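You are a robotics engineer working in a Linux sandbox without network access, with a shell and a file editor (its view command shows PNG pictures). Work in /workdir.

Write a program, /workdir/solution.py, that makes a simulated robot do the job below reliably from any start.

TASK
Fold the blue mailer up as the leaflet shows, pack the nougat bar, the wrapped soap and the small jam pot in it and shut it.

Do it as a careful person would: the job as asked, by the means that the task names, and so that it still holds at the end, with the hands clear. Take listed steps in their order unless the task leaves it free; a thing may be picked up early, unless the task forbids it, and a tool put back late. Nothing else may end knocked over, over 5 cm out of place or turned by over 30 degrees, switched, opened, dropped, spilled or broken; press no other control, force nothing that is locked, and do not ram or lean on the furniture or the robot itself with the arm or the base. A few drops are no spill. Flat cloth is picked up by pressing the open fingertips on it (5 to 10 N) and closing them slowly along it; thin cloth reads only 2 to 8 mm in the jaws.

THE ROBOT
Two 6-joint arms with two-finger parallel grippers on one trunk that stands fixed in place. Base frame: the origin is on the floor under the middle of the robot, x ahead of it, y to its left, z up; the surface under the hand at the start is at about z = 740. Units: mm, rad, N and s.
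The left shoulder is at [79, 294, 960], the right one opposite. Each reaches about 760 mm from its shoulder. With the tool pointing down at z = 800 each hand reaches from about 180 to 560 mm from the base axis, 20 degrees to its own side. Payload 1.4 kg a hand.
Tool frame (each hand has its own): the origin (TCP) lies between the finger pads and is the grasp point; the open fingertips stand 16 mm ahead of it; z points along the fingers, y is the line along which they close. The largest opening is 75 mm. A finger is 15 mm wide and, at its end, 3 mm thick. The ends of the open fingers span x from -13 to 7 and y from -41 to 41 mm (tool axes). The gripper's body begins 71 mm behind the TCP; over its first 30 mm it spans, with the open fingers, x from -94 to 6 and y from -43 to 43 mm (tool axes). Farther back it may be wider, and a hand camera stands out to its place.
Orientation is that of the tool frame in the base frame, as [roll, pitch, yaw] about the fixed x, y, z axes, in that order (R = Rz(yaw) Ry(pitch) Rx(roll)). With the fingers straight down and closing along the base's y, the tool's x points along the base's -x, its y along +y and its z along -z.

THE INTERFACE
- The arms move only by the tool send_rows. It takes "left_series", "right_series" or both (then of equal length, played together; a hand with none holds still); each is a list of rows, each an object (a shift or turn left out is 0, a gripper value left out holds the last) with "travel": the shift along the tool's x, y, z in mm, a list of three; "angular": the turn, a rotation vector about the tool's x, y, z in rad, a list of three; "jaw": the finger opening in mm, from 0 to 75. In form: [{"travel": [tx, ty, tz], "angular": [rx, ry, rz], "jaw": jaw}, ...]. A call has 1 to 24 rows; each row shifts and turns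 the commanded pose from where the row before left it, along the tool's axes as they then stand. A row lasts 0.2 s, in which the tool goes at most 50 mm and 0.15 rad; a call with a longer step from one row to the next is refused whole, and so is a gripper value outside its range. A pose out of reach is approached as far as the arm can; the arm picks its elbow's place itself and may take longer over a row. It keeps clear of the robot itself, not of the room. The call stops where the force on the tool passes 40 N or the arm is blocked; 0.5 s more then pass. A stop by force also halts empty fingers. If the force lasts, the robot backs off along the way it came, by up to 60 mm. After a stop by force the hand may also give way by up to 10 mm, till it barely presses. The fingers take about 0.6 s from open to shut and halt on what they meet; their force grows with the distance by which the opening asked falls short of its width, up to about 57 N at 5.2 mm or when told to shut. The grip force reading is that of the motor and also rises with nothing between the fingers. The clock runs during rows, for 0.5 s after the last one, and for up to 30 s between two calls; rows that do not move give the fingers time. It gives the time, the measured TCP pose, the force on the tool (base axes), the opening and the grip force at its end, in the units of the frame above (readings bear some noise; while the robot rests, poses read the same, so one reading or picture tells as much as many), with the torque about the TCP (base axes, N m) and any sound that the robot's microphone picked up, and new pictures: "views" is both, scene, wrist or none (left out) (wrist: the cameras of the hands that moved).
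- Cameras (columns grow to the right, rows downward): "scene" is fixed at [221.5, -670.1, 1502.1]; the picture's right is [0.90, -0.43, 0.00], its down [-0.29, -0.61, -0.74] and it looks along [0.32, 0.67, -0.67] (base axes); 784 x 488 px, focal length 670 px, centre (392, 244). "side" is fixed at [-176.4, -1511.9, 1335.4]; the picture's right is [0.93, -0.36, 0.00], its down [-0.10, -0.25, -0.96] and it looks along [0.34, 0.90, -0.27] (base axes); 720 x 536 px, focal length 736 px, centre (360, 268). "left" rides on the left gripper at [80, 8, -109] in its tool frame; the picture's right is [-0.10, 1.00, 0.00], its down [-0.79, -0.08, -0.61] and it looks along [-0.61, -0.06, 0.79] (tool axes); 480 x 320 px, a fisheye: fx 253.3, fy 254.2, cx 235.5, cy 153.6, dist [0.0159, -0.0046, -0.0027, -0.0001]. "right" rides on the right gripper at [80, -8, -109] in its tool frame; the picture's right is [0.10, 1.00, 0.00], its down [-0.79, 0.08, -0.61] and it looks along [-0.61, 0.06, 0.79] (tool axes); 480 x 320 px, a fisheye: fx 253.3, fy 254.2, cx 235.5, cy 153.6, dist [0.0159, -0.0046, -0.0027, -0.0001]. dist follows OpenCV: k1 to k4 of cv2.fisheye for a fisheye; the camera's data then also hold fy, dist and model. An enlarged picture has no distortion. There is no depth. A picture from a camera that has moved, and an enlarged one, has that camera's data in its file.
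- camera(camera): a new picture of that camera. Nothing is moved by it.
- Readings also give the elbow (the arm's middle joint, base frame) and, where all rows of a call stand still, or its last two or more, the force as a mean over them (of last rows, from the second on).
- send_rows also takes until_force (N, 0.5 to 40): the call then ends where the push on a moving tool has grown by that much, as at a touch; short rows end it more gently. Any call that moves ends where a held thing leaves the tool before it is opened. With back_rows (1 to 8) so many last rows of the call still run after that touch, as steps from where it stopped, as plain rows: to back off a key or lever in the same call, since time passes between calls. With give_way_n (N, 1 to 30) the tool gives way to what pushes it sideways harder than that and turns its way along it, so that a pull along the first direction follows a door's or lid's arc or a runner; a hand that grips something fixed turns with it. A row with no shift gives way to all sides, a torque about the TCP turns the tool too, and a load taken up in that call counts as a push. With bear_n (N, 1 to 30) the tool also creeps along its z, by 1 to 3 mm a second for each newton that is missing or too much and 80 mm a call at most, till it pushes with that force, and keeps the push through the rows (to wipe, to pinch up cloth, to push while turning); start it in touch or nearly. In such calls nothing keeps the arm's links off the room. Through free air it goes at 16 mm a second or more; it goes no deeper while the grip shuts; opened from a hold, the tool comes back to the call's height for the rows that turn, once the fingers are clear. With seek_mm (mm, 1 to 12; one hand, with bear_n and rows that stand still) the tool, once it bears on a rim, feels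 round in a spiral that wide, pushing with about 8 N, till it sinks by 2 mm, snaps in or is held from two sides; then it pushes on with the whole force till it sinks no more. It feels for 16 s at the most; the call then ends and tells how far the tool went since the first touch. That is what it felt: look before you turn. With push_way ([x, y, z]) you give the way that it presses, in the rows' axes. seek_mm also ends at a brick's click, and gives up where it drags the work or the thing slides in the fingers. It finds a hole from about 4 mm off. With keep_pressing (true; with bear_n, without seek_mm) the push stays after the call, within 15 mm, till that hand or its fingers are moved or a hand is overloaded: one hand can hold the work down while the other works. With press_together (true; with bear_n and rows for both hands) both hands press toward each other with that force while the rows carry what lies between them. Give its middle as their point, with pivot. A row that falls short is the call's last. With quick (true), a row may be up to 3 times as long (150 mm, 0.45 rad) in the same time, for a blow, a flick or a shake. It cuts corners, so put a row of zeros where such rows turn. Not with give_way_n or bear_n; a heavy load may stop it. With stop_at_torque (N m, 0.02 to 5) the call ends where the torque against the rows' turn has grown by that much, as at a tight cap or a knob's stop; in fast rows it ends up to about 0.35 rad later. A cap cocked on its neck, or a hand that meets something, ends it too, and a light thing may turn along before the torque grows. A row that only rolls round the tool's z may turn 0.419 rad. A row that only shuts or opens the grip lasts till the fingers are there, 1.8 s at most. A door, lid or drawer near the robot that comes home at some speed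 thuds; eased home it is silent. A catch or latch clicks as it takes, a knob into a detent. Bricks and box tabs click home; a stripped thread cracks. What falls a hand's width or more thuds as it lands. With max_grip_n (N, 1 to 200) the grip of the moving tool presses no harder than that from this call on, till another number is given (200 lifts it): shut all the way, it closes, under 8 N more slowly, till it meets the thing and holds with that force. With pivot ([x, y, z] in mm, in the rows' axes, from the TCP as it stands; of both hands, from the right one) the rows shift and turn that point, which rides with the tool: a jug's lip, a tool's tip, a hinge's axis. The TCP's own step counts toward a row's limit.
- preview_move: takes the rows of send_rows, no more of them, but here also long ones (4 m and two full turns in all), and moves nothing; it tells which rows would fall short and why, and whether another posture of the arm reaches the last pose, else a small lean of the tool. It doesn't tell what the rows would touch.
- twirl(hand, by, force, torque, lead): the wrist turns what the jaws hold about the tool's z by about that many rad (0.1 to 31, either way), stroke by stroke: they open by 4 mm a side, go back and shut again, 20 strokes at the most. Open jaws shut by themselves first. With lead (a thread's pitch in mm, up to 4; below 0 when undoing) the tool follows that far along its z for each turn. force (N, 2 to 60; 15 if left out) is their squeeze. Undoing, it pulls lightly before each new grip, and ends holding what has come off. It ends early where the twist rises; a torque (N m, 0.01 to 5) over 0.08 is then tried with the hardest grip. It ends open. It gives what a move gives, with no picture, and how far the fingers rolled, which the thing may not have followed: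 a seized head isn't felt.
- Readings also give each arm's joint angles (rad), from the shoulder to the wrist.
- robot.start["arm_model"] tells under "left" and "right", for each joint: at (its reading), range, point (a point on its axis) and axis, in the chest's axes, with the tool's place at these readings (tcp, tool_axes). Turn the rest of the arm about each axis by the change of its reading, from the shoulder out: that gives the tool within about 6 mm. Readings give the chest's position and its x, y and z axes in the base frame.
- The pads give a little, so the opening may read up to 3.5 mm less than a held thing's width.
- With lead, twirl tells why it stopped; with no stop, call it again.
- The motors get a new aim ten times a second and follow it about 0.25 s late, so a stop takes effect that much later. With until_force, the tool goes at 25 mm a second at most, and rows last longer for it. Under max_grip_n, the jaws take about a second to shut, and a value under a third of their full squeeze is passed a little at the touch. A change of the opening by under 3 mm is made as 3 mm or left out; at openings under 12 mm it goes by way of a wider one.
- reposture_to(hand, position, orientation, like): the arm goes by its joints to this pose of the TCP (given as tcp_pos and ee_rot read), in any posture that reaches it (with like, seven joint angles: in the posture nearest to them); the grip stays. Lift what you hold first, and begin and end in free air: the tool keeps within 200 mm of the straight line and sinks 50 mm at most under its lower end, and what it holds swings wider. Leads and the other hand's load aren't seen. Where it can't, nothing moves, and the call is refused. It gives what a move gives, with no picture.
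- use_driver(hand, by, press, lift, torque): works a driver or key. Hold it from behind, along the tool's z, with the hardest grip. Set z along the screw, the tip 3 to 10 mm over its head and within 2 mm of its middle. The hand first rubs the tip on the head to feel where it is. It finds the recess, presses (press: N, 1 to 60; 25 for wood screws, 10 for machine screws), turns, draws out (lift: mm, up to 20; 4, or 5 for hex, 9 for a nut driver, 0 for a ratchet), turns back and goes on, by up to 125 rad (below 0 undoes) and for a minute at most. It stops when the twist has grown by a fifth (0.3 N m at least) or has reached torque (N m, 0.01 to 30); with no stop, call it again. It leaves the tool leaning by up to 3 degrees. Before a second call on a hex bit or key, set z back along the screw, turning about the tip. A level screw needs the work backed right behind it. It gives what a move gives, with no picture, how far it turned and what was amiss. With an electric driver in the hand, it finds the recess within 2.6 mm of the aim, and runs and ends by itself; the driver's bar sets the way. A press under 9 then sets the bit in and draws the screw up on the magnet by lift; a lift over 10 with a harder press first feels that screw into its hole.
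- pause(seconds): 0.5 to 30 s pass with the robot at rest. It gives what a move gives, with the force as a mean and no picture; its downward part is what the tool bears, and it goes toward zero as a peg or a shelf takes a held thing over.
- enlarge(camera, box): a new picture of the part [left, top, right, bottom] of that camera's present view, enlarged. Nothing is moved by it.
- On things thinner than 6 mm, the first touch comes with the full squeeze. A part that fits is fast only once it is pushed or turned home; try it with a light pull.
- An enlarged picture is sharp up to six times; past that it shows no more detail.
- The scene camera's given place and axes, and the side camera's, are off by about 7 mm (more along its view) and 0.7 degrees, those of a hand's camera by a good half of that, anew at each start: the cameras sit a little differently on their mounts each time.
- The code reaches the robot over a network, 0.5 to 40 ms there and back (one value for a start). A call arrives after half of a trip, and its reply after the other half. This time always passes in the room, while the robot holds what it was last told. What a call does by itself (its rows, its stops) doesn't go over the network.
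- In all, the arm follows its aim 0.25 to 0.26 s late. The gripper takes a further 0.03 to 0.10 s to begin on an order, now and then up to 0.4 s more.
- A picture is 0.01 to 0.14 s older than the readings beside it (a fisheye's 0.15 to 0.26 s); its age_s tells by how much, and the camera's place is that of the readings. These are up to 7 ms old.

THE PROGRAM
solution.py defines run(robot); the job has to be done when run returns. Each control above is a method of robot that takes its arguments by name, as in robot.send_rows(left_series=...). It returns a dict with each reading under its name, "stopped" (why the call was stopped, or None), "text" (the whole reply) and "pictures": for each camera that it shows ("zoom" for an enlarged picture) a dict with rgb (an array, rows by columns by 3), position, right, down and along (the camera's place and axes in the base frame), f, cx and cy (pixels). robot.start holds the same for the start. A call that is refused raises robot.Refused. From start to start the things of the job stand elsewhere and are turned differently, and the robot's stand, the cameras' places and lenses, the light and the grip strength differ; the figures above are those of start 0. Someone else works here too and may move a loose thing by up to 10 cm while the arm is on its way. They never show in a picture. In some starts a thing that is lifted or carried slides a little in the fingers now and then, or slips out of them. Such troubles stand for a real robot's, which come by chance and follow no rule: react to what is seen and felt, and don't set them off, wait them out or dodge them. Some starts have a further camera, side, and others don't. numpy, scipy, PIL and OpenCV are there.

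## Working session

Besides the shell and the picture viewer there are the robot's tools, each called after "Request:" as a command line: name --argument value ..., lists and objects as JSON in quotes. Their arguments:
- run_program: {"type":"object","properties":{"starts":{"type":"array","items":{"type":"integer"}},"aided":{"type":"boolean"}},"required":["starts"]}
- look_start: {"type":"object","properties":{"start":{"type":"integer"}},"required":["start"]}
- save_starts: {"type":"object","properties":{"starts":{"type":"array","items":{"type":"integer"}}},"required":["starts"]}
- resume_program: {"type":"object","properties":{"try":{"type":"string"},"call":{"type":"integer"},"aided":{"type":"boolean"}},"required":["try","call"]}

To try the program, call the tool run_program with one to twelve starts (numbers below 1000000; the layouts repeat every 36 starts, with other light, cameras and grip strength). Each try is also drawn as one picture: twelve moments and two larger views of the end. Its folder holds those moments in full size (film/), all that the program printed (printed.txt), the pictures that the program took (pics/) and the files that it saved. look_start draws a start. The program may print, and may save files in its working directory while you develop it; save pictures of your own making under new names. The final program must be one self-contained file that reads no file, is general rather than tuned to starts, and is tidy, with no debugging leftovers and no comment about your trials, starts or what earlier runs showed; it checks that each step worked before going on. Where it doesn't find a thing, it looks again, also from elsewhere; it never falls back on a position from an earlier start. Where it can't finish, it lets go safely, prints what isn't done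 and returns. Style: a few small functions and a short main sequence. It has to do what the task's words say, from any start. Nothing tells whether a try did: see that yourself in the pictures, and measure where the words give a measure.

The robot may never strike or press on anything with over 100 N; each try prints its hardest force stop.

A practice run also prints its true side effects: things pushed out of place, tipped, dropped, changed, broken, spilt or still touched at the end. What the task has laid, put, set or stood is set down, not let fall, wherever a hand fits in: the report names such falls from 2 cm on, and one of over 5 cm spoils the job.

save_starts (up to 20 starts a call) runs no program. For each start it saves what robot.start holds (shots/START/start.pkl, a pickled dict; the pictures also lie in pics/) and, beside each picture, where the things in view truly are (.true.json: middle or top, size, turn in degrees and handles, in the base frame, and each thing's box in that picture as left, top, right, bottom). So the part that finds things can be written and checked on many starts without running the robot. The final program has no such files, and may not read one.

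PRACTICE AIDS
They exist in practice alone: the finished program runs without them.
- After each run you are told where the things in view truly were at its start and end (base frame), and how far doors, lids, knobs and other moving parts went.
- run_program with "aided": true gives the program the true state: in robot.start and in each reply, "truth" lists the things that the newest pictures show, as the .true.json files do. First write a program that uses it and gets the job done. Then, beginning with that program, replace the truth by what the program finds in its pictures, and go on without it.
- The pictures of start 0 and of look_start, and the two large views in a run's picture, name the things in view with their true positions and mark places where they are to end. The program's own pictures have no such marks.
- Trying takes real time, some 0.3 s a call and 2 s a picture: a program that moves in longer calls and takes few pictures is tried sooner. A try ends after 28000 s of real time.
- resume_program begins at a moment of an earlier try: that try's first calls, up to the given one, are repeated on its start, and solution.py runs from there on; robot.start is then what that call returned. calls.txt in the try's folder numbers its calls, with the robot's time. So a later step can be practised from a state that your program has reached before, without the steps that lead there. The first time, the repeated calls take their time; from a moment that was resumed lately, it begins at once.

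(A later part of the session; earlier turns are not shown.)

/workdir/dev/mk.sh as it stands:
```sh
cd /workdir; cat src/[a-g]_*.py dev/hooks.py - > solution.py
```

View /workdir/tmp/a.png

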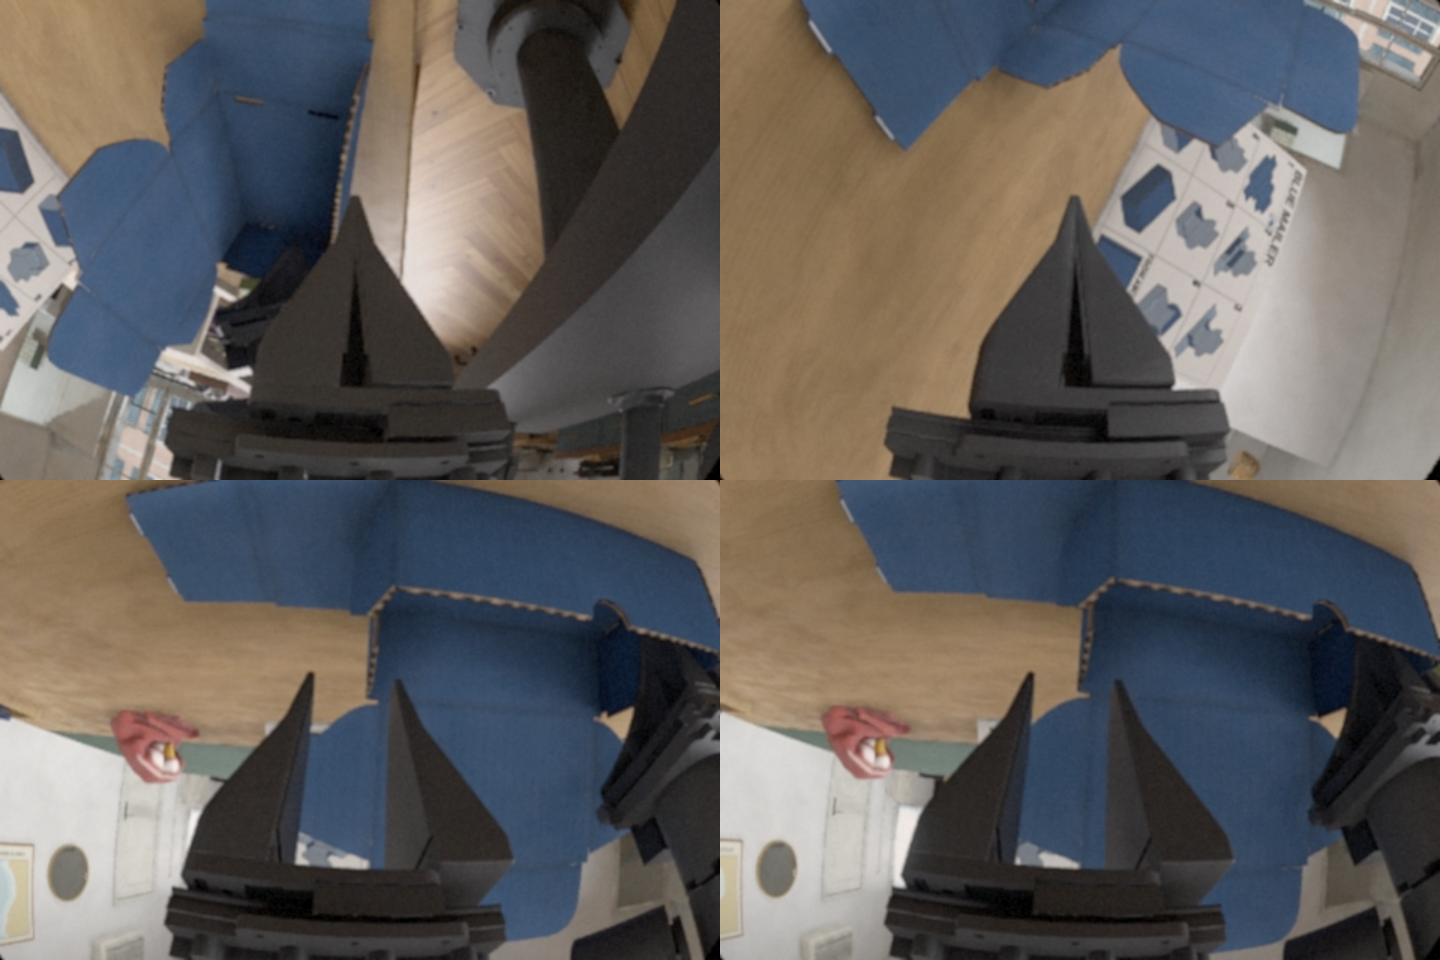

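```bash
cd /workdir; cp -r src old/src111
for f in runs/0{86,90}_start*/log.txt runs/09[3-9]*/log.txt runs/10[3-9]*/log.txt; do [ -f $f ] || continue; n=$(grep -n "SAVED fold_ears_right" $f | cut -d: -f1); [ -n "$n" ] || continue; echo "== $f"; sed -n "$((n+1)),$((n+6))p" $f | cut -c1-170; done | head -150
```

```text
== runs/086_start216/log.txt
153 r 231 fold_ears to -77,-149,125 e -1,-1,-0 F -4,1,-2 w 0.0 g40 | liw=123 lwt=56 fw=90 bw=79 [392,-179,1] y-10 t0
  LOOK 8 r fold_ears n=178/291 d [-0. -1.  1.  0. -3.  1.] box 400,-178,-9.8 b=77.8(79.9) l=2.2(0.0) | 392,-179,1] y-10 t0
156 r 234 fold_ears to -77,-109,35 e -1,-0,0 F 1,-1,2 w 0.0 g39 | liw=123 lwt=57 fw=90 bw=80 [392,-179,1] y-10 t0
157 r 236 fold_ears to -29,-69,35 e 2,-3,-1 F 4,-1,-2 w 0.0 g39 | liw=122 rfe=146 lwt=57 fw=90 bw=81 [392,-179,1] y-10 t0
158 r 238 fold_ears to -46,-63,35 e -1,-2,-3 F 6,-1,-0 w 0.0 g39 | liw=122 rfe=172 lwt=58 fw=90 bw=81 [390,-179,0] y-11 t0
159 r 240 fold_ears to -12,-115,105 e 1,-1,-1 F 0,2,-2 w 0.0 g39 | liw=122 lwt=58 fw=89 bw=81 [390,-179,1] y-11 t0
== runs/086_start217/log.txt
153 r 233 fold_ears to -77,-149,125 e -1,1,-1 F -2,1,0 w 0.0 g38 | liw=123 lwt=56 fw=89 bw=79 [399,-181,1] y-10 t1
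  LOOK 8 r fold_ears n=180/282 d [-2. -1. -2.  1. -5.  1.] box 400,-180,-10.5 b=77.3(79.8) l=2.7(-0.0) | 399,-181,1] y-10 t1
156 r 235 fold_ears to -77,-109,35 e -1,2,1 F 1,-1,2 w 0.0 g37 | liw=123 lwt=57 fw=89 bw=80 [399,-181,2] y-10 t1
157 r 238 fold_ears to -29,-69,35 e 1,-2,-1 F 6,-2,-1 w 0.0 g38 | liw=122 rfe=150 lwt=57 fw=89 bw=81 [400,-181,1] y-10 t1
158 r 240 fold_ears to -46,-63,35 e -2,-1,-2 F 7,-1,-2 w 0.0 g38 | liw=121 rfe=172 lwt=58 fw=89 bw=81 [396,-180,1] y-12 t0
159 r 241 fold_ears to -12,-115,105 e -2,-0,-1 F -0,1,-3 w 0.0 g38 | liw=122 lwt=58 fw=89 bw=81 [396,-180,1] y-12 t0
== runs/086_start220/log.txt
156 r 234 fold_ears to -77,-149,125 e 1,-1,1 F 2,-1,1 w 0.0 g37 | liw=123 lwt=56 fw=89 bw=79 [406,-179,0] y-10 t0
  LOOK 8 r fold_ears n=183/297 d [-0. -1. -2.  5. -2.  0.] box 405,-178,-10.4 b=77.7(79.5) l=2.1(-0.0) | 406,-179,0] y-10 t0
159 r 237 fold_ears to -77,-109,35 e 4,1,3 F 0,-1,2 w 0.0 g37 | liw=122 lwt=57 fw=89 bw=80 [406,-179,0] y-10 t0
160 r 240 fold_ears to -29,-69,35 e 3,-3,-1 F 1,-1,2 w 0.0 g37 | liw=122 rfe=144 lwt=58 fw=89 bw=81 [406,-179,0] y-10 t0
161 r 241 fold_ears to -46,-63,35 e -2,-1,-1 F 5,-1,-0 w 0.0 g37 | liw=121 rfe=172 lwt=59 fw=89 bw=81 [403,-180,0] y-12 t0
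162 r 243 fold_ears to -12,-115,105 e -0,-2,-3 F -0,-0,-3 w 0.0 g36 | liw=121 lwt=59 fw=89 bw=81 [403,-180,0] y-12 t0
== runs/086_start221/log.txt
206 r 314 fold_ears to -77,-149,125 e -0,-0,-0 F 4,-1,0 w 0.0 g40 | liw=122 lwt=57 fw=89 bw=80 [416,-174,1] y-10 t0
  LOOK 14 r fold_ears n=171/278 d [-1. -1. -2. -1. -2.  1.] box 399,-177,-10.6 b=78.2(80.5) l=2.6(-0.1) | 416,-174,1] y-10 t0
209 r 316 fold_ears to -77,-109,35 e 2,1,1 F 0,-1,2 w 0.0 g40 | liw=122 lwt=57 fw=89 bw=81 [416,-174,1] y-10 t0
210 r 319 fold_ears to -29,-69,35 e 3,-2,1 F 3,-1,-1 w 0.0 g40 | liw=121 rfe=146 lwt=58 fw=89 bw=81 [417,-174,1] y-9 t0
211 r 321 fold_ears to -46,-63,35 e -1,-0,-2 F 6,0,0 w 0.0 g40 | liw=121 rfe=172 lwt=59 fw=89 bw=81 [415,-175,0] y-11 t0
212 r 323 fold_ears to -12,-115,105 e -0,-2,-2 F 0,1,-2 w 0.0 g41 | liw=121 lwt=59 fw=89 bw=81 [415,-175,0] y-11 t0
== runs/086_start222/log.txt
162 r 247 fold_ears to -77,-149,125 e -2,1,-1 F 3,1,-0 w 0.0 g35 | liw=123 lwt=56 fw=89 bw=80 [392,-179,0] y-10 t0
  LOOK 9 r fold_ears n=186/279 d [-1. -1.  0.  2. -5.  1.] box 402,-180,-10.0 b=78.5(80.4) l=2.2(0.1) | 392,-179,0] y-10 t0
165 r 249 fold_ears to -77,-109,35 e -2,2,-0 F -0,-1,2 w 0.0 g35 | liw=122 lwt=57 fw=89 bw=81 [392,-179,1] y-10 t0
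166 r 252 fold_ears to -29,-69,35 e 4,-1,0 F 2,-0,-0 w 0.0 g35 | liw=122 rfe=140 lwt=58 fw=89 bw=81 [393,-180,0] y-10 t0
167 r 254 fold_ears to -46,-63,35 e -2,2,-2 F 6,-0,-2 w 0.0 g35 | liw=121 rfe=172 lwt=58 fw=89 bw=81 [391,-180,1] y-11 t0
168 r 255 fold_ears to -12,-115,105 e 1,2,0 F 0,1,-3 w 0.0 g35 | liw=121 lwt=58 fw=89 bw=81 [391,-180,0] y-11 t0
== runs/086_start223/log.txt
172 r 261 fold_ears to -77,-149,125 e -1,0,-0 F -4,1,-1 w 0.0 g34 | liw=122 lwt=57 fw=88 bw=80 [409,-166,1] y-9 t0
  LOOK 10 r fold_ears n=181/281 d [-1. -1.  1.  3. -2.  1.] box 417,-178,-9.8 b=78.2(80.5) l=3.0(0.2) | 409,-166,1] y-9 t0
175 r 263 fold_ears to -77,-109,35 e -1,-1,1 F -0,-1,2 w 0.0 g34 | liw=122 lwt=58 fw=88 bw=81 [409,-167,1] y-9 t0
176 r 266 fold_ears to -29,-69,35 e 1,-4,1 F -3,-3,2 w 0.0 g34 | liw=121 rfe=143 lwt=58 fw=89 bw=81 [410,-167,1] y-8 t0
177 r 268 fold_ears to -46,-63,35 e -4,-2,-1 F 6,-1,1 w 0.0 g34 | liw=121 rfe=172 lwt=59 fw=88 bw=81 [407,-167,0] y-10 t0
178 r 270 fold_ears to -12,-115,105 e -2,-1,-1 F -1,0,-3 w 0.0 g35 | liw=121 lwt=59 fw=88 bw=81 [407,-167,1] y-10 t0
== runs/086_start224/log.txt
153 r 234 fold_ears to -77,-149,125 e -1,2,-1 F 2,1,-1 w 0.0 g41 | liw=123 lwt=56 fw=89 bw=80 [408,-176,1] y-10 t0
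  LOOK 8 r fold_ears n=170/279 d [-1. -1. -2. -1. -5.  0.] box 398,-180,-10.5 b=78.1(80.3) l=2.7(0.2) | 408,-176,1] y-10 t0
156 r 236 fold_ears to -77,-109,35 e -1,1,-1 F -1,-0,3 w 0.0 g41 | liw=123 lwt=57 fw=89 bw=81 [409,-176,1] y-10 t0
157 r 239 fold_ears to -29,-69,35 e 2,-3,0 F 5,-1,-0 w 0.0 g41 | liw=122 rfe=147 lwt=57 fw=89 bw=81 [410,-176,1] y-10 t0
158 r 241 fold_ears to -46,-63,35 e -2,0,-2 F 7,-0,-1 w 0.0 g42 | liw=121 rfe=172 lwt=58 fw=89 bw=81 [406,-176,0] y-12 t0
159 r 242 fold_ears to -12,-115,105 e -2,-3,-1 F 0,1,-2 w 0.0 g41 | liw=121 lwt=58 fw=89 bw=81 [406,-176,0] y-12 t0
== runs/086_start226/log.txt
171 r 257 fold_ears to -77,-149,125 e 0,1,-1 F 3,1,1 w 0.0 g36 | liw=123 lwt=56 fw=90 bw=78 [397,-175,1] y-11 t1
  LOOK 10 r fold_ears n=183/282 d [-1. -2. -2. -1. -5.  4.] box 413,-179,-10.6 b=76.4(79.0) l=2.8(0.2) | 397,-175,1] y-11 t1
174 r 260 fold_ears to -77,-109,35 e -1,1,0 F 0,-1,3 w 0.0 g36 | liw=123 lwt=57 fw=90 bw=80 [397,-175,1] y-11 t1
175 r 262 fold_ears to -29,-69,35 e 1,-2,1 F 4,-1,-1 w 0.0 g36 | liw=122 rfe=146 lwt=58 fw=90 bw=81 [398,-175,1] y-10 t0
176 r 264 fold_ears to -46,-63,35 e -1,-2,-2 F 7,1,-1 w 0.0 g37 | liw=121 rfe=172 lwt=58 fw=90 bw=81 [395,-175,1] y-12 t0
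177 r 266 fold_ears to -12,-115,105 e -2,-2,-2 F -1,1,-2 w 0.0 g37 | liw=121 lwt=58 fw=90 bw=81 [395,-175,1] y-12 t0
== runs/086_start227/log.txt
164 r 248 fold_ears to -77,-149,125 e -0,1,-0 F -3,1,-2 w 0.0 g40 | liw=123 lwt=57 fw=89 bw=80 [404,-173,2] y-10 t1
  LOOK 9 r fold_ears n=126/280 d [ 1.  0. -6.  6.  5. -1.] box 407,-172,-11.7 b=80.7(80.8) l=2.3(-0.0) | 404,-173,2] y-10 t1
168 r 252 fold_ears to -77,-109,35 e 1,2,1 F -1,-1,2 w 0.0 g40 | liw=122 lwt=57 fw=89 bw=81 [404,-173,1] y-10 t1
169 r 255 fold_ears to -29,-69,35 e 3,-5,0 F 5,-1,-0 w 0.0 g40 | liw=121 rfe=155 lwt=59 fw=89 bw=81 [418,-169,0] y-7 t0
170 r 256 fold_ears to -46,-63,35 e -2,-4,-0 F 5,-1,3 w 0.0 g39 | liw=120 rfe=171 lwt=59 fw=89 bw=81 [410,-170,0] y-11 t0
171 r 258 fold_ears to -12,-115,105 e 2,1,-2 F -0,1,-3 w 0.0 g40 | liw=120 lwt=59 fw=89 bw=81 [410,-170,0] y-10 t0
== runs/086_start228/log.txt
173 r 262 fold_ears to -77,-149,125 e -2,0,0 F -2,1,-1 w 0.0 g35 | liw=123 lwt=57 fw=90 bw=80 [399,-173,0] y-10 t0
  LOOK 10 r fold_ears n=120/283 d [ 1. -0. -2.  3.  2. -0.] box 403,-174,-10.5 b=81.7(80.7) l=0.6(0.2) | 399,-173,0] y-10 t0
177 r 265 fold_ears to -77,-109,35 e -1,2,1 F -0,-0,2 w 0.0 g36 | liw=122 lwt=58 fw=90 bw=81 [399,-173,0] y-10 t0
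178 r 268 fold_ears to -29,-69,35 e 2,-2,-0 F 6,1,-2 w 0.0 g36 | liw=122 rfe=144 lwt=58 fw=90 bw=81 [402,-174,1] y-9 t0
179 r 270 fold_ears to -46,-63,35 e -3,-0,-2 F 5,0,2 w 0.0 g35 | liw=121 rfe=172 lwt=58 fw=90 bw=81 [399,-174,0] y-10 t0
180 r 271 fold_ears to -12,-115,105 e 1,0,-0 F 1,1,-3 w 0.0 g36 | liw=121 lwt=58 fw=90 bw=81 [399,-174,0] y-10 t0
== runs/086_start229/log.txt
164 r 253 fold_ears to -77,-149,125 e -0,-2,1 F -3,1,-2 w 0.0 g39 | liw=123 lwt=56 fw=88 bw=80 [397,-174,0] y-11 t0
  LOOK 9 r fold_ears n=180/284 d [ 1. -0. -1. -1.  2.  1.] box 400,-173,-10.4 b=78.2(80.6) l=3.2(0.4) | 397,-174,0] y-11 t0
168 r 256 fold_ears to -77,-109,35 e 0,0,-1 F 0,-1,3 w 0.0 g40 | liw=122 lwt=57 fw=88 bw=81 [397,-174,0] y-11 t0
169 r 259 fold_ears to -29,-69,35 e 2,-3,0 F 4,-2,-0 w 0.0 g40 | liw=122 rfe=146 lwt=58 fw=89 bw=81 [399,-175,0] y-10 t0
170 r 261 fold_ears to -46,-63,35 e 1,-2,-3 F 6,-2,2 w 0.0 g40 | liw=121 rfe=171 lwt=58 fw=88 bw=81 [397,-175,0] y-11 t0
171 r 262 fold_ears to -12,-116,105 e -1,-2,-2 F -0,-0,-3 w 0.0 g40 | liw=121 lwt=58 fw=88 bw=81 [397,-175,0] y-11 t0
== runs/086_start251/log.txt
162 r 251 fold_ears to -77,-149,125 e 0,0,2 F -3,3,-3 w 0.0 g39 | liw=122 lwt=57 fw=89 bw=81 [404,-175,1] y-11 t1
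  LOOK 9 r fold_ears n=187/283 d [-0. -0. -2. -2. -1.  0.] box 398,-175,-10.5 b=78.3(80.8) l=2.4(0.0) | 404,-175,1] y-11 t1
165 r 254 fold_ears to -77,-109,35 e 1,-1,3 F -0,-1,1 w 0.0 g40 | liw=122 lwt=58 fw=89 bw=81 [405,-176,1] y-11 t0
166 r 257 fold_ears to -29,-69,35 e 2,-4,1 F 4,1,-1 w 0.0 g39 | liw=121 rfe=150 lwt=58 fw=89 bw=81 [407,-177,1] y-10 t0
167 r 258 fold_ears to -46,-63,35 e -1,-2,-2 F 7,-1,-3 w 0.0 g39 | liw=121 rfe=172 lwt=59 fw=89 bw=81 [403,-175,1] y-12 t0
168 r 260 fold_ears to -12,-116,105 e -0,-1,-2 F -1,1,-4 w 0.0 g39 | liw=121 lwt=59 fw=89 bw=81 [403,-175,0] y-12 t0
== runs/090_start266/log.txt
160 r 243 fold_ears to -77,-149,125 e -0,-0,0 F 0,0,-0 w 0.0 g36 | liw=121 lwt=58 fw=82 bw=81 [401,-173,0] y-10 t0
  LOOK 8 r fold_ears n=167/280 d [-0. -0. -0.  3.  3. -0.] box 404,-173,-10.1 b=80.7(81.2) l=1.2(-0.1) | 401,-173,0] y-10 t0
164 r 247 fold_ears to -77,-109,35 e 1,0,0 F 0,-1,1 w 0.0 g36 | liw=121 lwt=59 fw=82 bw=81 [401,-173,0] y-10 t0
165 r 250 fold_ears to -29,-69,35 e 1,-2,0 F 3,-1,-0 w 0.0 g35 | liw=120 rfe=144 lwt=59 fw=82 bw=81 [405,-175,0] y-9 t0
166 r 251 fold_ears to -46,-63,35 e -9,-0,-2 F 5,0,-3 w 0.0 g36 | rfe=172 liw=120 lwt=60 fw=82 bw=81 [399,-176,0] y-12 t0
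167 r 253 fold_ears to -12,-115,105 e -1,-1,1 F -0,-0,-2 w 0.0 g36 | liw=120 lwt=60 fw=82 bw=82 [399,-176,0] y-12 t0
== runs/090_start267/log.txt
153 r 238 fold_ears to -77,-149,125 e -1,2,-1 F -2,0,-1 w 0.0 g40 | liw=123 lwt=57 fw=90 bw=80 [389,-185,1] y-10 t0
  LOOK 8 r fold_ears n=176/289 d [-0. -1. -1. -1. -2.  1.] box 399,-177,-10.2 b=78.2(80.4) l=2.3(0.1) | 389,-185,1] y-10 t0
156 r 240 fold_ears to -77,-109,35 e 1,2,2 F -0,-2,3 w 0.0 g40 | liw=122 lwt=57 fw=90 bw=81 [389,-185,1] y-10 t0
157 r 243 fold_ears to -29,-69,35 e 1,-1,-1 F 4,-0,-2 w 0.0 g40 | liw=122 rfe=148 lwt=58 fw=90 bw=81 [389,-185,1] y-10 t0
158 r 245 fold_ears to -46,-63,35 e -1,-1,-2 F 6,-1,2 w 0.0 g40 | liw=121 rfe=172 lwt=58 fw=90 bw=81 [387,-185,0] y-12 t0
159 r 246 fold_ears to -12,-116,105 e -2,-0,-3 F -0,1,-2 w 0.0 g40 | liw=121 lwt=58 fw=90 bw=81 [387,-185,0] y-12 t0
== runs/090_start268/log.txt
155 r 236 fold_ears to -77,-149,125 e 0,-1,-0 F 3,-1,-1 w 0.0 g38 | liw=123 lwt=57 fw=88 bw=79 [404,-184,0] y-10 t0
  LOOK 8 r fold_ears n=189/278 d [-0. -0.  1.  2. -5.  0.] box 401,-180,-9.6 b=78.2(80.3) l=2.4(0.1) | 404,-184,1] y-10 t0
159 r 239 fold_ears to -77,-109,35 e -0,1,3 F -1,-0,2 w 0.0 g39 | liw=122 lwt=58 fw=88 bw=81 [404,-184,1] y-10 t0
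160 r 242 fold_ears to -29,-69,35 e 1,-2,1 F 3,-0,1 w 0.0 g38 | liw=121 rfe=144 lwt=58 fw=88 bw=81 [405,-184,0] y-10 t0
161 r 244 fold_ears to -46,-63,35 e -2,-1,-2 F 5,-2,2 w 0.0 g38 | liw=121 rfe=172 lwt=59 fw=88 bw=81 [403,-184,0] y-11 t0
162 r 245 fold_ears to -12,-115,105 e -0,0,1 F -0,1,-2 w 0.0 g39 | liw=121 lwt=59 fw=88 bw=81 [403,-184,1] y-11 t0
== runs/090_start269/log.txt
153 r 237 fold_ears to -77,-149,125 e -0,0,1 F -3,1,-1 w 0.0 g40 | liw=123 lwt=56 fw=90 bw=80 [400,-180,1] y-10 t0
  LOOK 8 r fold_ears n=174/280 d [ 0. -1.  1.  3. -4.  1.] box 405,-179,-9.8 b=78.4(80.2) l=1.9(0.2) | 400,-180,1] y-10 t0
156 r 240 fold_ears to -77,-109,35 e 1,1,1 F 3,-0,-2 w 0.0 g40 | liw=123 lwt=57 fw=90 bw=81 [400,-180,1] y-10 t0
157 r 242 fold_ears to -29,-69,35 e 3,-3,0 F 5,-1,-2 w 0.0 g40 | liw=122 rfe=146 lwt=57 fw=90 bw=81 [401,-180,1] y-9 t0
158 r 244 fold_ears to -46,-63,35 e -1,-1,-1 F 7,-0,-3 w 0.0 g40 | liw=122 rfe=172 lwt=58 fw=90 bw=81 [398,-179,1] y-11 t0
159 r 246 fold_ears to -12,-115,105 e 1,-2,0 F -1,0,-3 w 0.0 g40 | liw=122 lwt=58 fw=90 bw=81 [398,-179,0] y-11 t0
== runs/090_start270/log.txt
158 r 241 fold_ears to -77,-149,125 e 1,-0,-0 F 3,1,1 w 0.0 g33 | liw=122 lwt=57 fw=90 bw=80 [397,-177,1] y-11 t0
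  LOOK 8 r fold_ears n=139/283 d [ 1.  0. -7.  7.  2. -1.] box 407,-174,-12.1 b=81.5(80.6) l=2.3(0.1) | 397,-177,1] y-11 t0
161 r 244 fold_ears to -77,-109,35 e 1,1,1 F 1,-1,3 w 0.0 g34 | liw=122 lwt=58 fw=90 bw=81 [397,-177,1] y-11 t0
162 r 247 fold_ears to -29,-69,35 e 2,-3,0 F 3,-1,-0 w 0.0 g34 | liw=121 rfe=144 lwt=59 fw=90 bw=81 [401,-178,1] y-9 t0
163 r 248 fold_ears to -46,-63,35 e -5,-1,-2 F 6,0,1 w 0.0 g34 | liw=120 rfe=172 lwt=59 fw=90 bw=81 [397,-178,0] y-11 t0
164 r 250 fold_ears to -12,-115,105 e -1,-0,-0 F 1,2,-2 w 0.0 g34 | liw=120 lwt=59 fw=90 bw=81 [397,-178,0] y-11 t0
== runs/090_start271/log.txt
182 r 273 fold_ears to -77,-149,125 e -1,1,-1 F 0,1,-1 w 0.0 g36 | liw=123 lwt=57 fw=89 bw=80 [400,-179,1] y-10 t0
  LOOK 11 r fold_ears n=173/280 d [-1. -0. -0. -2. -4.  0.] box 398,-179,-10.1 b=77.9(80.1) l=2.2(0.1) | 400,-179,1] y-10 t0
185 r 276 fold_ears to -77,-109,35 e -0,2,1 F -1,0,3 w 0.0 g36 | liw=122 lwt=57 fw=89 bw=81 [400,-179,1] y-10 t0
186 r 278 fold_ears to -29,-69,35 e 2,-2,1 F 4,-1,-1 w 0.0 g36 | liw=122 rfe=144 lwt=58 fw=89 bw=81 [401,-179,1] y-9 t0
187 r 280 fold_ears to -46,-63,35 e -1,-0,-1 F 5,-2,4 w 0.0 g36 | liw=121 rfe=172 lwt=58 fw=89 bw=81 [399,-179,0] y-10 t0
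188 r 282 fold_ears to -12,-115,105 e -0,-0,-1 F 1,0,-2 w 0.0 g36 | liw=121 lwt=58 fw=89 bw=81 [399,-179,1] y-10 t0
== runs/090_start274/log.txt
153 r 237 fold_ears to -77,-149,125 e -0,1,1 F -3,0,-1 w 0.0 g41 | liw=123 lwt=56 fw=89 bw=80 [398,-183,1] y-10 t1
  LOOK 8 r fold_ears n=141/278 d [-0. -0. -1.  0. -3. -0.] box 400,-178,-10.3 b=78.9(80.5) l=1.1(-0.0) | 398,-184,1] y-10 t1
156 r 240 fold_ears to -77,-109,35 e 3,-0,1 F -1,0,4 w 0.0 g41 | liw=122 lwt=57 fw=89 bw=81 [398,-184,1] y-10 t1
157 r 243 fold_ears to -29,-69,35 e 3,-3,1 F 2,-2,0 w 0.0 g40 | liw=122 rfe=147 lwt=58 fw=89 bw=81 [403,-185,1] y-9 t0
158 r 244 fold_ears to -46,-63,35 e -3,0,-0 F 7,1,-2 w 0.0 g41 | liw=121 rfe=172 lwt=58 fw=89 bw=81 [398,-184,0] y-11 t0
159 r 246 fold_ears to -12,-115,105 e -0,-1,0 F 3,0,-3 w 0.0 g40 | liw=121 lwt=58 fw=89 bw=81 [398,-184,0] y-11 t0
== runs/090_start278/log.txt
162 r 254 fold_ears to -77,-149,125 e 0,1,1 F 1,1,-1 w 0.0 g38 | liw=123 lwt=57 fw=89 bw=80 [392,-175,1] y-10 t0
  LOOK 9 r fold_ears n=167/277 d [-1. -1. -2. -2. -4.  0.] box 397,-179,-10.5 b=78.7(80.6) l=2.3(-0.0) | 392,-175,1] y-10 t0
165 r 256 fold_ears to -77,-109,35 e 1,-1,2 F 1,0,2 w 0.0 g39 | liw=122 lwt=57 fw=89 bw=81 [392,-175,1] y-10 t0
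166 r 259 fold_ears to -29,-69,35 e 2,-2,2 F 3,-1,-2 w 0.0 g39 | liw=122 rfe=142 lwt=58 fw=89 bw=81 [393,-175,1] y-10 t0
167 r 261 fold_ears to -46,-63,35 e -2,-1,0 F 5,-0,-1 w 0.0 g39 | liw=121 rfe=172 lwt=58 fw=89 bw=81 [391,-176,0] y-11 t0
168 r 262 fold_ears to -12,-115,105 e 1,-1,-0 F -1,1,-3 w 0.0 g38 | liw=121 lwt=58 fw=89 bw=81 [391,-176,0] y-11 t0
== runs/090_start281/log.txt
173 r 268 fold_ears to -77,-149,125 e -2,1,1 F 3,-0,1 w 0.0 g34 | liw=123 lwt=56 fw=89 bw=79 [411,-177,1] y-10 t0
  LOOK 10 r fold_ears n=204/284 d [-1. -0. -0.  2. -2.  0.] box 417,-177,-10.0 b=77.8(80.0) l=2.3(-0.4) | 411,-177,1] y-10 t0
177 r 271 fold_ears to -77,-109,35 e 1,-1,-2 F -3,0,1 w 0.0 g34 | liw=122 lwt=57 fw=89 bw=81 [411,-177,1] y-10 t0
178 r 274 fold_ears to -29,-69,35 e 1,-3,-0 F 4,0,-1 w 0.0 g34 | liw=122 rfe=149 lwt=58 fw=89 bw=81 [412,-177,1] y-10 t0
179 r 276 fold_ears to -46,-63,35 e -1,-3,-1 F 8,-2,-1 w 0.0 g34 | liw=121 rfe=172 lwt=58 fw=89 bw=81 [409,-177,0] y-11 t0
180 r 277 fold_ears to -12,-115,105 e -1,-0,-2 F 0,1,-2 w 0.0 g34 | liw=121 lwt=58 fw=89 bw=81 [409,-177,0] y-11 t0
== runs/090_start282/log.txt
163 r 248 fold_ears to -77,-149,125 e 0,2,-1 F -4,2,-2 w 0.0 g38 | liw=123 lwt=56 fw=88 bw=80 [394,-179,1] y-10 t0
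  LOOK 9 r fold_ears n=175/290 d [-1. -1. -0.  3. -3.  1.] box 402,-179,-10.0 b=78.2(80.4) l=2.5(-0.2) | 394,-179,0] y-10 t0
```

```bash
cd /workdir; sh dev/mk.sh <<'E'
run=whole
E
python -c "import ast;ast.parse(open('solution.py').read())"
```

```text
(no output)
```

Request:
run_program --starts '[390]' --aided true

```text
start 390: the program ran to its end; ended at 513 s after 317 calls; force stops 1, the hardest at 40 N; side effects: none; picture: runs/113_start390/film.png
truly, at the start (base frame, mm): blue mailer middle [416.0, -180.0, 741.0], turned -72.0 degrees; nougat bar middle [581.0, 104.0, 748.0], turned -57.0 degrees; blue mailer inside top [420.0, -179.0, 743.0], turned -72.0 degrees; wrapped soap middle [493.0, 86.0, 750.0], turned -165.0 degrees; small jam pot middle [389.0, 103.0, 755.0], turned 106.0 degrees; blue mailer front wall middle [334.0, -206.0, 741.0], turned to 0.0 degrees (shut 90.0, open 0.0); blue mailer left front ear middle [300.0, -97.0, 741.0], turned to -0.0 degrees (shut 90.0, open 0.0); blue mailer left outer wall middle [379.0, -62.0, 741.0], turned to -0.0 degrees (shut 90.0, open 0.0); blue mailer right front ear middle [370.0, -316.0, 741.0], turned to -0.0 degrees (shut 90.0, open 0.0); blue mailer left wall top middle [369.0, -30.0, 741.0], turned to 0.0 degrees (shut 90.0, open 0.0); blue mailer back wall middle [500.0, -154.0, 741.0], turned to -0.0 degrees (shut 90.0, open 0.0); blue mailer right outer wall middle [454.0, -298.0, 741.0], turned to -0.0 degrees (shut 90.0, open 0.0); blue mailer left back ear middle [463.0, -45.0, 741.0], turned to 0.0 degrees (shut 90.0, open 0.0); blue mailer left inner wall middle [358.0, 2.0, 741.0], turned to 0.0 degrees (shut 90.0, open 0.0); blue mailer right wall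 top middle [464.0, -330.0, 741.0], turned to 0.0 degrees (shut 90.0, open 0.0); blue mailer right back ear middle [533.0, -264.0, 741.0], turned to 0.0 degrees (shut 90.0, open 0.0)
truly, at the end (base frame, mm): blue mailer middle [382.0, -87.0, 741.0], turned -89.0 degrees; blue mailer right wall top middle [384.0, -177.0, 803.0], turned to 81.6 degrees (shut 90.0, open 0.0); blue mailer right outer wall middle [384.0, -180.0, 772.0], turned to 89.6 degrees (shut 90.0, open 0.0); blue mailer right inner wall middle [383.0, -173.0, 774.0], turned to 97.6 degrees (shut 90.0, open 0.0); blue mailer right lid wing middle [384.0, -168.0, 778.0], turned to 92.4 degrees (shut 90.0, open 0.0); blue mailer lid middle [382.0, -87.0, 800.0], turned to 91.2 degrees (shut 90.0, open 0.0); blue mailer front wall middle [325.0, -88.0, 772.0], turned to 89.1 degrees (shut 90.0, open 0.0); blue mailer tuck flap middle [328.0, -88.0, 771.0], turned to 88.4 degrees (shut 90.0, open 0.0); blue mailer back wall middle [438.0, -86.0, 772.0], turned to 91.3 degrees (shut 90.0, open 0.0); blue mailer left wall top middle [381.0, 3.0, 803.0], turned to 81.0 degrees (shut 90.0, open 0.0); blue mailer left lid wing middle [382.0, -10.0, 778.0], turned to 103.3 degrees (shut 90.0, open 0.0); blue mailer left outer wall middle [381.0, 7.0, 772.0], turned to 89.6 degrees (shut 90.0, open 0.0)
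truly, parts that move: blue mailer front wall turns from 90 (shut) to 0 (open) degrees: 0 at the start, 0 to 138.3 on the way, 89.1 at the end; blue mailer left front ear turns from 90 (shut) to 0 (open) degrees: -0 at the start, -2.9 to 166.1 on the way, 89.5 at the end; blue mailer left outer wall turns from 90 (shut) to 0 (open) degrees: -0 at the start, -6.6 to 90.4 on the way, 89.6 at the end; blue mailer right front ear turns from 90 (shut) to 0 (open) degrees: -0 at the start, -2.9 to 172 on the way, 89.5 at the end; blue mailer left wall top turns from 90 (shut) to 0 (open) degrees: 0 at the start, -1.4 to 81.1 on the way, 81 at the end; blue mailer back wall turns from 90 (shut) to 0 (open) degrees: -0 at the start, -0.5 to 92.4 on the way, 91.3 at the end; blue mailer right outer wall turns from 90 (shut) to 0 (open) degrees: -0 at the start, -1.2 to 90.4 on the way, 89.6 at the end; blue mailer left back ear turns from 90 (shut) to 0 (open) degrees: 0 at the start, -0.8 to 172 on the way, 89.5 at the end
The mailer is folded, packed and shut.
```

```bash
cd /workdir; f=runs/113_start390/log.txt; n=$(grep -n "SAVED fold_ears_right" $f | cut -d: -f1); sed -n "$((n-6)),$((n+26))p" $f | cut -c1-170; grep -n "TEXT" $f | cut -c1-200; grep -h "LOOK.* r fold_ears" runs/0{76,78,81,84,86,90}_start*/log.txt | awk 'NR%2==1' | sed -E 's/.*n=([0-9]+).*d (\[.*\]) box.*/\1 \2/' | sort -n | head -20
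```

```text
151 l 250 squeeze_side to -8,90,13 e 7,-3,0 F 8,-4,-4 w 12.0 g10 | liw=114 lwt=62 fw=90 bw=80 [374,-177,1] y-26 t0
152 l 251 squeeze_side to -8,90,15 e 5,-2,-1 F 3,-1,-4 w 8.5 g38 | liw=119 lwt=61 fw=90 bw=81 [373,-177,1] y-26 t0
153 r 252 release_front to -62,-59,33 e -1,0,-1 F -0,-1,-0 w 39.5 g0 | liw=119 lwt=61 fw=90 bw=81 [373,-176,1] y-26 t0
154 r 254 release_front to -63,-140,118 e 1,-0,-2 F -1,1,-3 w 39.5 g0 | liw=118 lwt=61 fw=90 bw=81 [373,-176,1] y-26 t0
155 l 255 carry to -17,91,21 e -1,0,-0 F -3,2,-0 w 8.4 g37 | liw=118 lwt=61 fw=90 bw=82 [385,-172,7] y-10 t2
156 l 256 carry to -8,90,15 e -3,3,-3 F -1,0,10 w 8.5 g37 | liw=118 lwt=62 fw=90 bw=82 [384,-171,1] y-10 t1
SAVED fold_ears_right at call 156
157 r 257 fold_ears to -77,-149,125 e -0,-0,-0 F 3,2,1 w 0.0 g38 | liw=118 lwt=62 fw=90 bw=82 [384,-171,1] y-10 t1
  LOOK 8 r fold_ears n=121/284 d [ 1.  0. -6.  4.  6. -0.] box 405,-170,-11.7 b=82.8(81.6) l=1.0(-0.0) | 384,-171,1] y-10 t1
160 r 260 fold_ears to -77,-109,35 e 2,1,-1 F 0,-1,3 w 0.0 g38 | liw=118 lwt=62 fw=90 bw=82 [384,-171,1] y-10 t1
161 r 262 fold_ears to -29,-69,35 e 3,-2,-1 F 3,-1,1 w 0.0 g38 | liw=118 rfe=149 lwt=62 fw=90 bw=82 [393,-172,0] y-7 t0
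162 r 264 fold_ears to -46,-63,35 e -6,-1,-2 F 7,-2,4 w 0.0 g38 | liw=118 rfe=172 lwt=62 fw=90 bw=82 [385,-172,0] y-11 t0
163 r 266 fold_ears to -12,-115,105 e 1,3,0 F -1,0,-2 w 0.0 g37 | liw=118 lwt=62 fw=90 bw=82 [385,-172,0] y-11 t0
164 r 270 fold_ears to 52,-212,110 e -2,-2,0 F -2,2,2 w 0.0 g38 | liw=118 lwt=62 fw=90 bw=82 [385,-172,0] y-11 t0
  LOOK 9 r fold_ears n=111/127 d [-2.  0.  1. -8. -6.  0.] box 396,-174,-11.4 b=82.4(81.8) l=0.3(?) rfe=87.0(?) | 385,-172,0] y-11 t0
167 r 273 fold_ears to 76,-124,22 e 0,0,1 F 4,-3,-2 w 0.0 g38 | liw=118 lwt=62 fw=90 [385,-172,0] y-11 t0
168 r 276 fold_ears to 55,-52,24 e -5,1,-3 F -5,-1,3 w 0.0 g37 | liw=118 rbe=172 lwt=61 bw=82 fw=90 [389,-173,0] y-9 t0
169 r 277 fold_ears to 32,-65,96 e -1,0,-2 F 1,2,-3 w 0.0 g38 | liw=118 lwt=61 fw=90 bw=82 [389,-173,0] y-9 t0
SAVED right_walls at call 169
170 r 280 right_walls to -24,-105,87 e 0,-1,0 F -3,-2,-1 w 30.0 g0 | liw=118 lwt=61 fw=90 bw=82 [389,-173,0] y-9 t0
  LOOK 10 r right_walls n=190/359 d [-1.  1.  9. -0. -1.  1.] box 395,-175,-8.8 f=87.5(89.6) b=81.5(81.8) l=0.6(?) rbe=87.0(88.8) | 389,-173,0] y-9 t0
173 r 284 right_walls to 24,-90,31 e -1,-0,0 F -4,-1,1 w 30.0 g0 | liw=118 lwt=61 fw=90 [389,-173,0] y-9 t0
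174 r 285 right_walls to 24,-90,31 e 0,0,1 F -1,-0,1 w 2.1 g56 | liw=118 lwt=61 fw=90 [389,-173,1] y-9 t0
175 l 286 right_walls to -1,91,14 e 1,2,0 F 6,-6,-2 w 8.4 g37 | liw=118 lwt=61 fw=90 [389,-172,1] y-9 t0
176 r 287 right_walls to 21,-90,27 e -2,0,-1 F -4,-1,18 w 2.1 g56 | liw=118 lwt=61 fw=89 [389,-172,1] y-9 t0
177 l 288 right_walls to -1,91,14 e 1,1,-0 F 4,-4,-1 w 8.4 g37 | liw=118 lwt=61 fw=89 [389,-172,1] y-9 t0
178 r 289 right_walls to 6,-90,72 e -3,-0,-0 F 2,-1,-2 w 30.1 g0 | liw=118 lwt=61 fw=89 [389,-173,1] y-9 t0
179 r 290 right_walls to -24,-105,87 e -1,2,0 F 3,1,-2 w 30.1 g0 | liw=118 lwt=61 fw=89 bw=88 [389,-173,1] y-9 t0
  LOOK 11 r right_walls n=183/338 d [ 0. -0. -3.  1.  0.  1.] box 396,-175,-9.7 f=87.9(89.4) b=87.7(88.4) l=0.8(?) rbe=87.0(88.8) | 389,-173,1] y-9 t0
182 r 293 right_walls to -24,-180,97 e -1,-1,1 F 1,1,-3 w 30.1 g0 | liw=119 lwt=61 fw=89 bw=88 [389,-173,1] y-9 t0
SAVED raise_side_right at call 182
183 r 297 raise_side to -8,-125,24 e -4,-1,1 F 2,0,-1 w 0.0 g42 | liw=118 lwt=61 fw=89 [389,-172,1] y-9 t0
184 r 298 raise_side to -8,-255,135 e -2,1,2 F -1,1,-1 w 0.0 g43 | liw=119 lwt=61 fw=89 bw=88 [388,-173,1] y-9 t0
46:   TEXT 75 stopped in row 10 (right hand): the force on the tool passed its limit at 40 N (the readings are from after the stop); the commanded pose is now the m
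158:   TEXT 192 stopped in row 6 (right hand): the held thing left the tool; the commanded pose is now the measured one
164:   TEXT 198 heard: click, click
182:   TEXT 214 heard: click, click
113 [ 1.  0. -3.  1.  2. -1.]
115 [ 0. -0. -1. -3. -0.  0.]
120 [ 1. -0. -2.  3.  2. -0.]
126 [ 0. -0. -2.  0.  1. -0.]
126 [ 1.  0. -6.  6.  5. -1.]
127 [ 0.  0. -5.  8.  2. -1.]
129 [-0. -0. -1.  3. -5. -0.]
133 [ 1. -0. -6.  4.  2. -1.]
133 [ 1. -1. -3. -4. -0.  1.]
138 [ 1. -0. -4.  8.  1. -1.]
138 [ 2. -0. -0. -3.  1.  0.]
139 [ 1.  0. -7.  7.  2. -1.]
141 [-0. -0. -1.  0. -3. -0.]
142 [ 0. -0. -3. -2.  1.  0.]
146 [-0. -0. -1. -5. -2.  0.]
149 [ 1. -1. -6.  7.  1.  1.]
162 [-0. -1. -4. -1. -2.  2.]
167 [-0. -0. -0.  3.  3. -0.]
167 [-0. -1. -1. -5. -4.  1.]
167 [-1. -1. -2. -2. -4.  0.]
```

```bash
cd /workdir; cat src/b_vision.py | sed -n 1,191p
```

```text
# ---------------------------------------------------------------- seeing the mailer

def camera_pose(picture):
    return pose(np.stack([picture['right'], picture['down'], picture['along']], 1), picture['position'])


def project(picture, camera, points):
    x, y, z = np.moveaxis(apply(inv(camera), points), -1, 0)
    if picture.get('model') == 'fisheye':
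        r = np.maximum(np.hypot(x, y), 1e-9)
        t = np.arctan2(r, z)
        scale = t * np.polyval([*picture['dist'][::-1], 1], t * t) / r
    else:
        scale = 1 / np.maximum(z, 1e-3)
    return np.stack([picture['cx'] + picture['f'] * x * scale,
                     picture['cy'] + picture.get('fy', picture['f']) * y * scale], -1)


def smooth(picture, sigma=.6):
    return cv2.GaussianBlur(picture['rgb'].astype('f4'), (0, 0), sigma)


def sample(image, pixels):
    pixels = np.asarray(pixels, 'f4') - .5
    return cv2.remap(image, pixels[..., 0], pixels[..., 1], cv2.INTER_LINEAR, borderMode=cv2.BORDER_REPLICATE)


def in_picture(image, pixels):
    return np.all((pixels > 2) & (pixels < vec(*image.shape[1::-1]) - 2), -1)


def blueness(colours):
    return (colours[..., 2] - colours[..., 0]) / (colours.sum(-1) + 30)


def plan_view(picture, camera, corner, shape, cell, height):
    """The picture laid on a level grid (rows along y, columns along x), and where it covers the grid."""
    x, y = np.meshgrid(corner[0] + cell * np.arange(shape[1]), corner[1] + cell * np.arange(shape[0]))
    points = np.stack([x, y, np.full(shape, TABLE + height)], -1)
    pixels = project(picture, camera, points)
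    rays = points - camera[:3, 3]
    seen = (rays @ camera[:3, 2] > .3 * norm(rays, axis=-1)) & in_picture(picture['rgb'], pixels)
    return sample(smooth(picture), pixels), seen


def find_blank(views, yaws):
    """The rough pose of the flat blank, by matching its silhouette with the blue in the pictures."""
    corner, cell = vec(-150, -850), 5
    evidence = np.zeros((300, 240), 'f4')
    for picture, camera in views:
        colours, seen = plan_view(picture, camera, corner, evidence.shape, cell, CARD)
        evidence += seen * ((blueness(colours) > .1) * 1. - (blueness(colours) < -.08))
    matches = []
    for yaw in yaws:
        shape = np.zeros((133, 133), 'u1')
        for *_, outline in PANELS.values():
            cv2.fillPoly(shape, [np.int32((outline @ rot(Z, yaw)[:2, :2].T / cell + 66) * 16)], 1, shift=4)
        template = np.float32(2. * shape - cv2.dilate(shape, np.ones((9, 9), 'u1')))
        _, score, _, place = cv2.minMaxLoc(cv2.matchTemplate(evidence, template, cv2.TM_CCORR))
        matches.append((score / shape.sum(), *(corner + cell * (vec(*place) + 66)), yaw))
    score, *best = max(matches)
    return on_table(*best) if score > .15 else None


def follow_mailer(picture, camera, box, folds):
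    """The level pose near box at which the mailer's silhouette covers the most blue and the least wood."""
    blue = blueness(smooth(picture)[2::4, 2::4])
    evidence, rim = (blue > .1) * 1. - (blue < -.08), on_panels(folds, EDGE_PANEL, EDGE_PLACE)

    def score(box):
        shape, pixels = np.zeros(evidence.shape, 'u1'), np.int32(project(picture, camera, apply(box, rim)) * 4)
        for index in range(len(PANELS)):
            cv2.fillPoly(shape, [pixels[EDGE_PANEL == index]], 1, shift=4)
        return evidence[shape > 0].sum()

    for step in 40, 40, 30, 20, 20, 15, 10, 10, 7, 5, 3:
        box = max((box @ pose(rot(Z, turn * step / 3), (u * step, v * step, 0))
                   for u in (0, -1, 1) for v in (0, -1, 1) for turn in (0, -1, 1)), key=score)
    return box


def first_hit(frames, eye, points):
    """For the ray from the eye to each point, the part of that way at which it first meets a panel."""
    nearest = np.full(len(points), np.inf)
    for name, frame in frames.items():
        start = apply(inv(frame), eye)
        way = apply(inv(frame), points) - start
        part = -start[2] / (way[:, 2] + 1e-9)
        hit = (part > 0) & inside(PANELS[name][3], start + way * part[:, None])
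        nearest = np.where(hit, np.minimum(nearest, part), nearest)
    return nearest


def on_panels(folds, owner, points):
    frames = np.array(list(panel_frames(folds).values()))[owner]
    return np.einsum('nij,nj->ni', frames[:, :3, :3], points) + frames[:, :3, 3]


def visible_edges(picture, view, folds):
    """The edge points at which a blue face is seen to end on its brown cut or on the background."""
    frames, eye = panel_frames(folds), view[:3, 3]
    ray = np.array([apply(inv(frame), eye) for frame in frames.values()])[EDGE_PANEL] - EDGE_PLACE
    distance = norm(ray, axis=1)
    points = EDGE_PLACE + np.sign(ray[:, 2:]) * Z * CARD / 2
    places = on_panels(folds, EDGE_PANEL, points)
    cut_pixels = CARD * (ray * EDGE_OUT).sum(1) / distance ** 2 * picture['f']
    alone = np.isinf(first_hit(frames, eye, on_panels(folds, EDGE_PANEL, points + 5 * EDGE_OUT)))
    return points, ((abs(ray[:, 2]) > .15 * distance) & (first_hit(frames, eye, places) > 1 - 1 / distance)
                    & (alone | EDGE_CUT & (cut_pixels > 1.3)) & ((places - eye) @ view[:3, 2] > .4 * distance)
                    & in_picture(picture['rgb'], project(picture, view, places)))


def find_edges(image, pixels, outward, reach):
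    """Along each outward line, the nearest clear change from blue to a warm colour."""
    offsets = np.arange(-reach - 2.5, reach + 2.51, .5)
    lines = pixels[:, None] + outward[:, None] * offsets[:, None]
    colours = sample(image, lines)
    blue, valid = blueness(colours), in_picture(image, lines)
    beyond = np.minimum(blue[:, 7:-3], blue[:, 10:])
    clear = (blue[:, :-10] > .07) & (beyond < np.minimum(.02, blue[:, :-10] - .12)) & valid[:, :-10] & valid[:, 10:]
    score = clear * np.minimum(blue[:, 3:-7] - blue[:, 7:-3], 1) * (1 - .6 * abs(offsets[5:-5]) / reach)
    best = score.argmax(1)
    level = np.take_along_axis(colours[..., 2] - colours[..., 0], best[:, None] + np.arange(11), 1)
    level = np.minimum.accumulate(level, 1)
    share = (level - level[:, -1:]) / (level[:, :1] - level[:, -1:] + 1e-6)
    return pixels + outward * (offsets[best] + .5 * (share.sum(1) - .5))[:, None], score.max(1) > .03


def fit_mailer(picture, view, folds, spread, loose, reaches=(18, 12, 8, 5, 3, 3)):
    """Refines the camera's pose in the mailer's frame and the loose folds, by the edges in one picture.

    spread says how far the mailer's pose may be off (as a twist), loose the same for each fold.
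    Gives the number of edge points that agree, the view, the folds and the view's information matrix.
    """
    image, names, x = smooth(picture), list(loose), np.zeros(6 + len(loose))

    def state(x):
        return view @ untwist(x), {**folds, **{n: folds.get(n, 0) + d for n, d in zip(names, x[6:])}}

    def pixels(x, owner, points):
        camera, angles = state(x)
        return project(picture, camera, on_panels(angles, owner, points))

    for reach in reaches:
        points, seen = visible_edges(picture, *state(x))
        owner, points, out = EDGE_PANEL[seen], points[seen], EDGE_OUT[seen]
        if len(points) < 25:
            return 0, view, folds, None
        here = pixels(x, owner, points)
        normal = (pixels(x, owner, points + np.cross(out, Z)) - here)[:, ::-1] * (1, -1)
        normal *= np.sign(((pixels(x, owner, points + out) - here) * normal).sum(1))[:, None]
        normal /= norm(normal, axis=1)[:, None] + 1e-9
        targets, found = find_edges(image, here, normal, reach)

        def error(x):
            return ((pixels(x, owner, points) - targets) * normal).sum(1)[found]

        def prior(x):
            return np.r_[twist(view @ inv(state(x)[0])) / spread, x[6:] / vec(*loose.values())]

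        for _ in range(3):
            weight = 1 / np.hypot(1, error(x) / max(.6, reach / 5)) ** 1.5
            x, information = least_squares(lambda x: np.r_[weight * error(x), 2 * prior(x)], x, 1)
    return (abs(error(x)) < 1).sum(), *state(x), information[:6, :6]


def find_tips(picture, camera, opening):
    """How far the fingertips, seen against the blue card, lie from their nominal places (tool axes)."""
    blue, found = blueness(smooth(picture, 1)), []
    tips = np.array([(5, s * (opening / 2 + 1.5), 13.6) for s in (-1, 1)])
    for column, row in project(picture, camera, tips).astype(int):
        left, top = max(0, column - 55), max(0, row - 55)
        window = blue[top:row + 75, left:column + 55]
        dull = window < .55 * np.median(window[:12])
        if not dull.any():
            return None
        brown = cv2.dilate(np.uint8(window < np.median(window[dull]) - .13), np.ones((5, 5), 'u1'))
        grey = np.uint8(dull & (brown == 0))
        labels = cv2.connectedComponents(cv2.morphologyEx(grey, cv2.MORPH_OPEN, np.ones((3, 3), 'u1')))[1]
        if not labels[-1].any():
            return None
        rows, columns = np.nonzero(labels == np.bincount(labels[-1])[1:].argmax() + 1)
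        found.append((left + columns[rows < rows.min() + 5].mean() + .5, top + rows.min()))

    def error(x):
        return (project(picture, camera, tips + x) - found).ravel()

    offset = least_squares(error, np.zeros(3), 3)[0]
    return offset if abs(error(offset)).max() < 4.5 and norm(offset) < 22 else None
```

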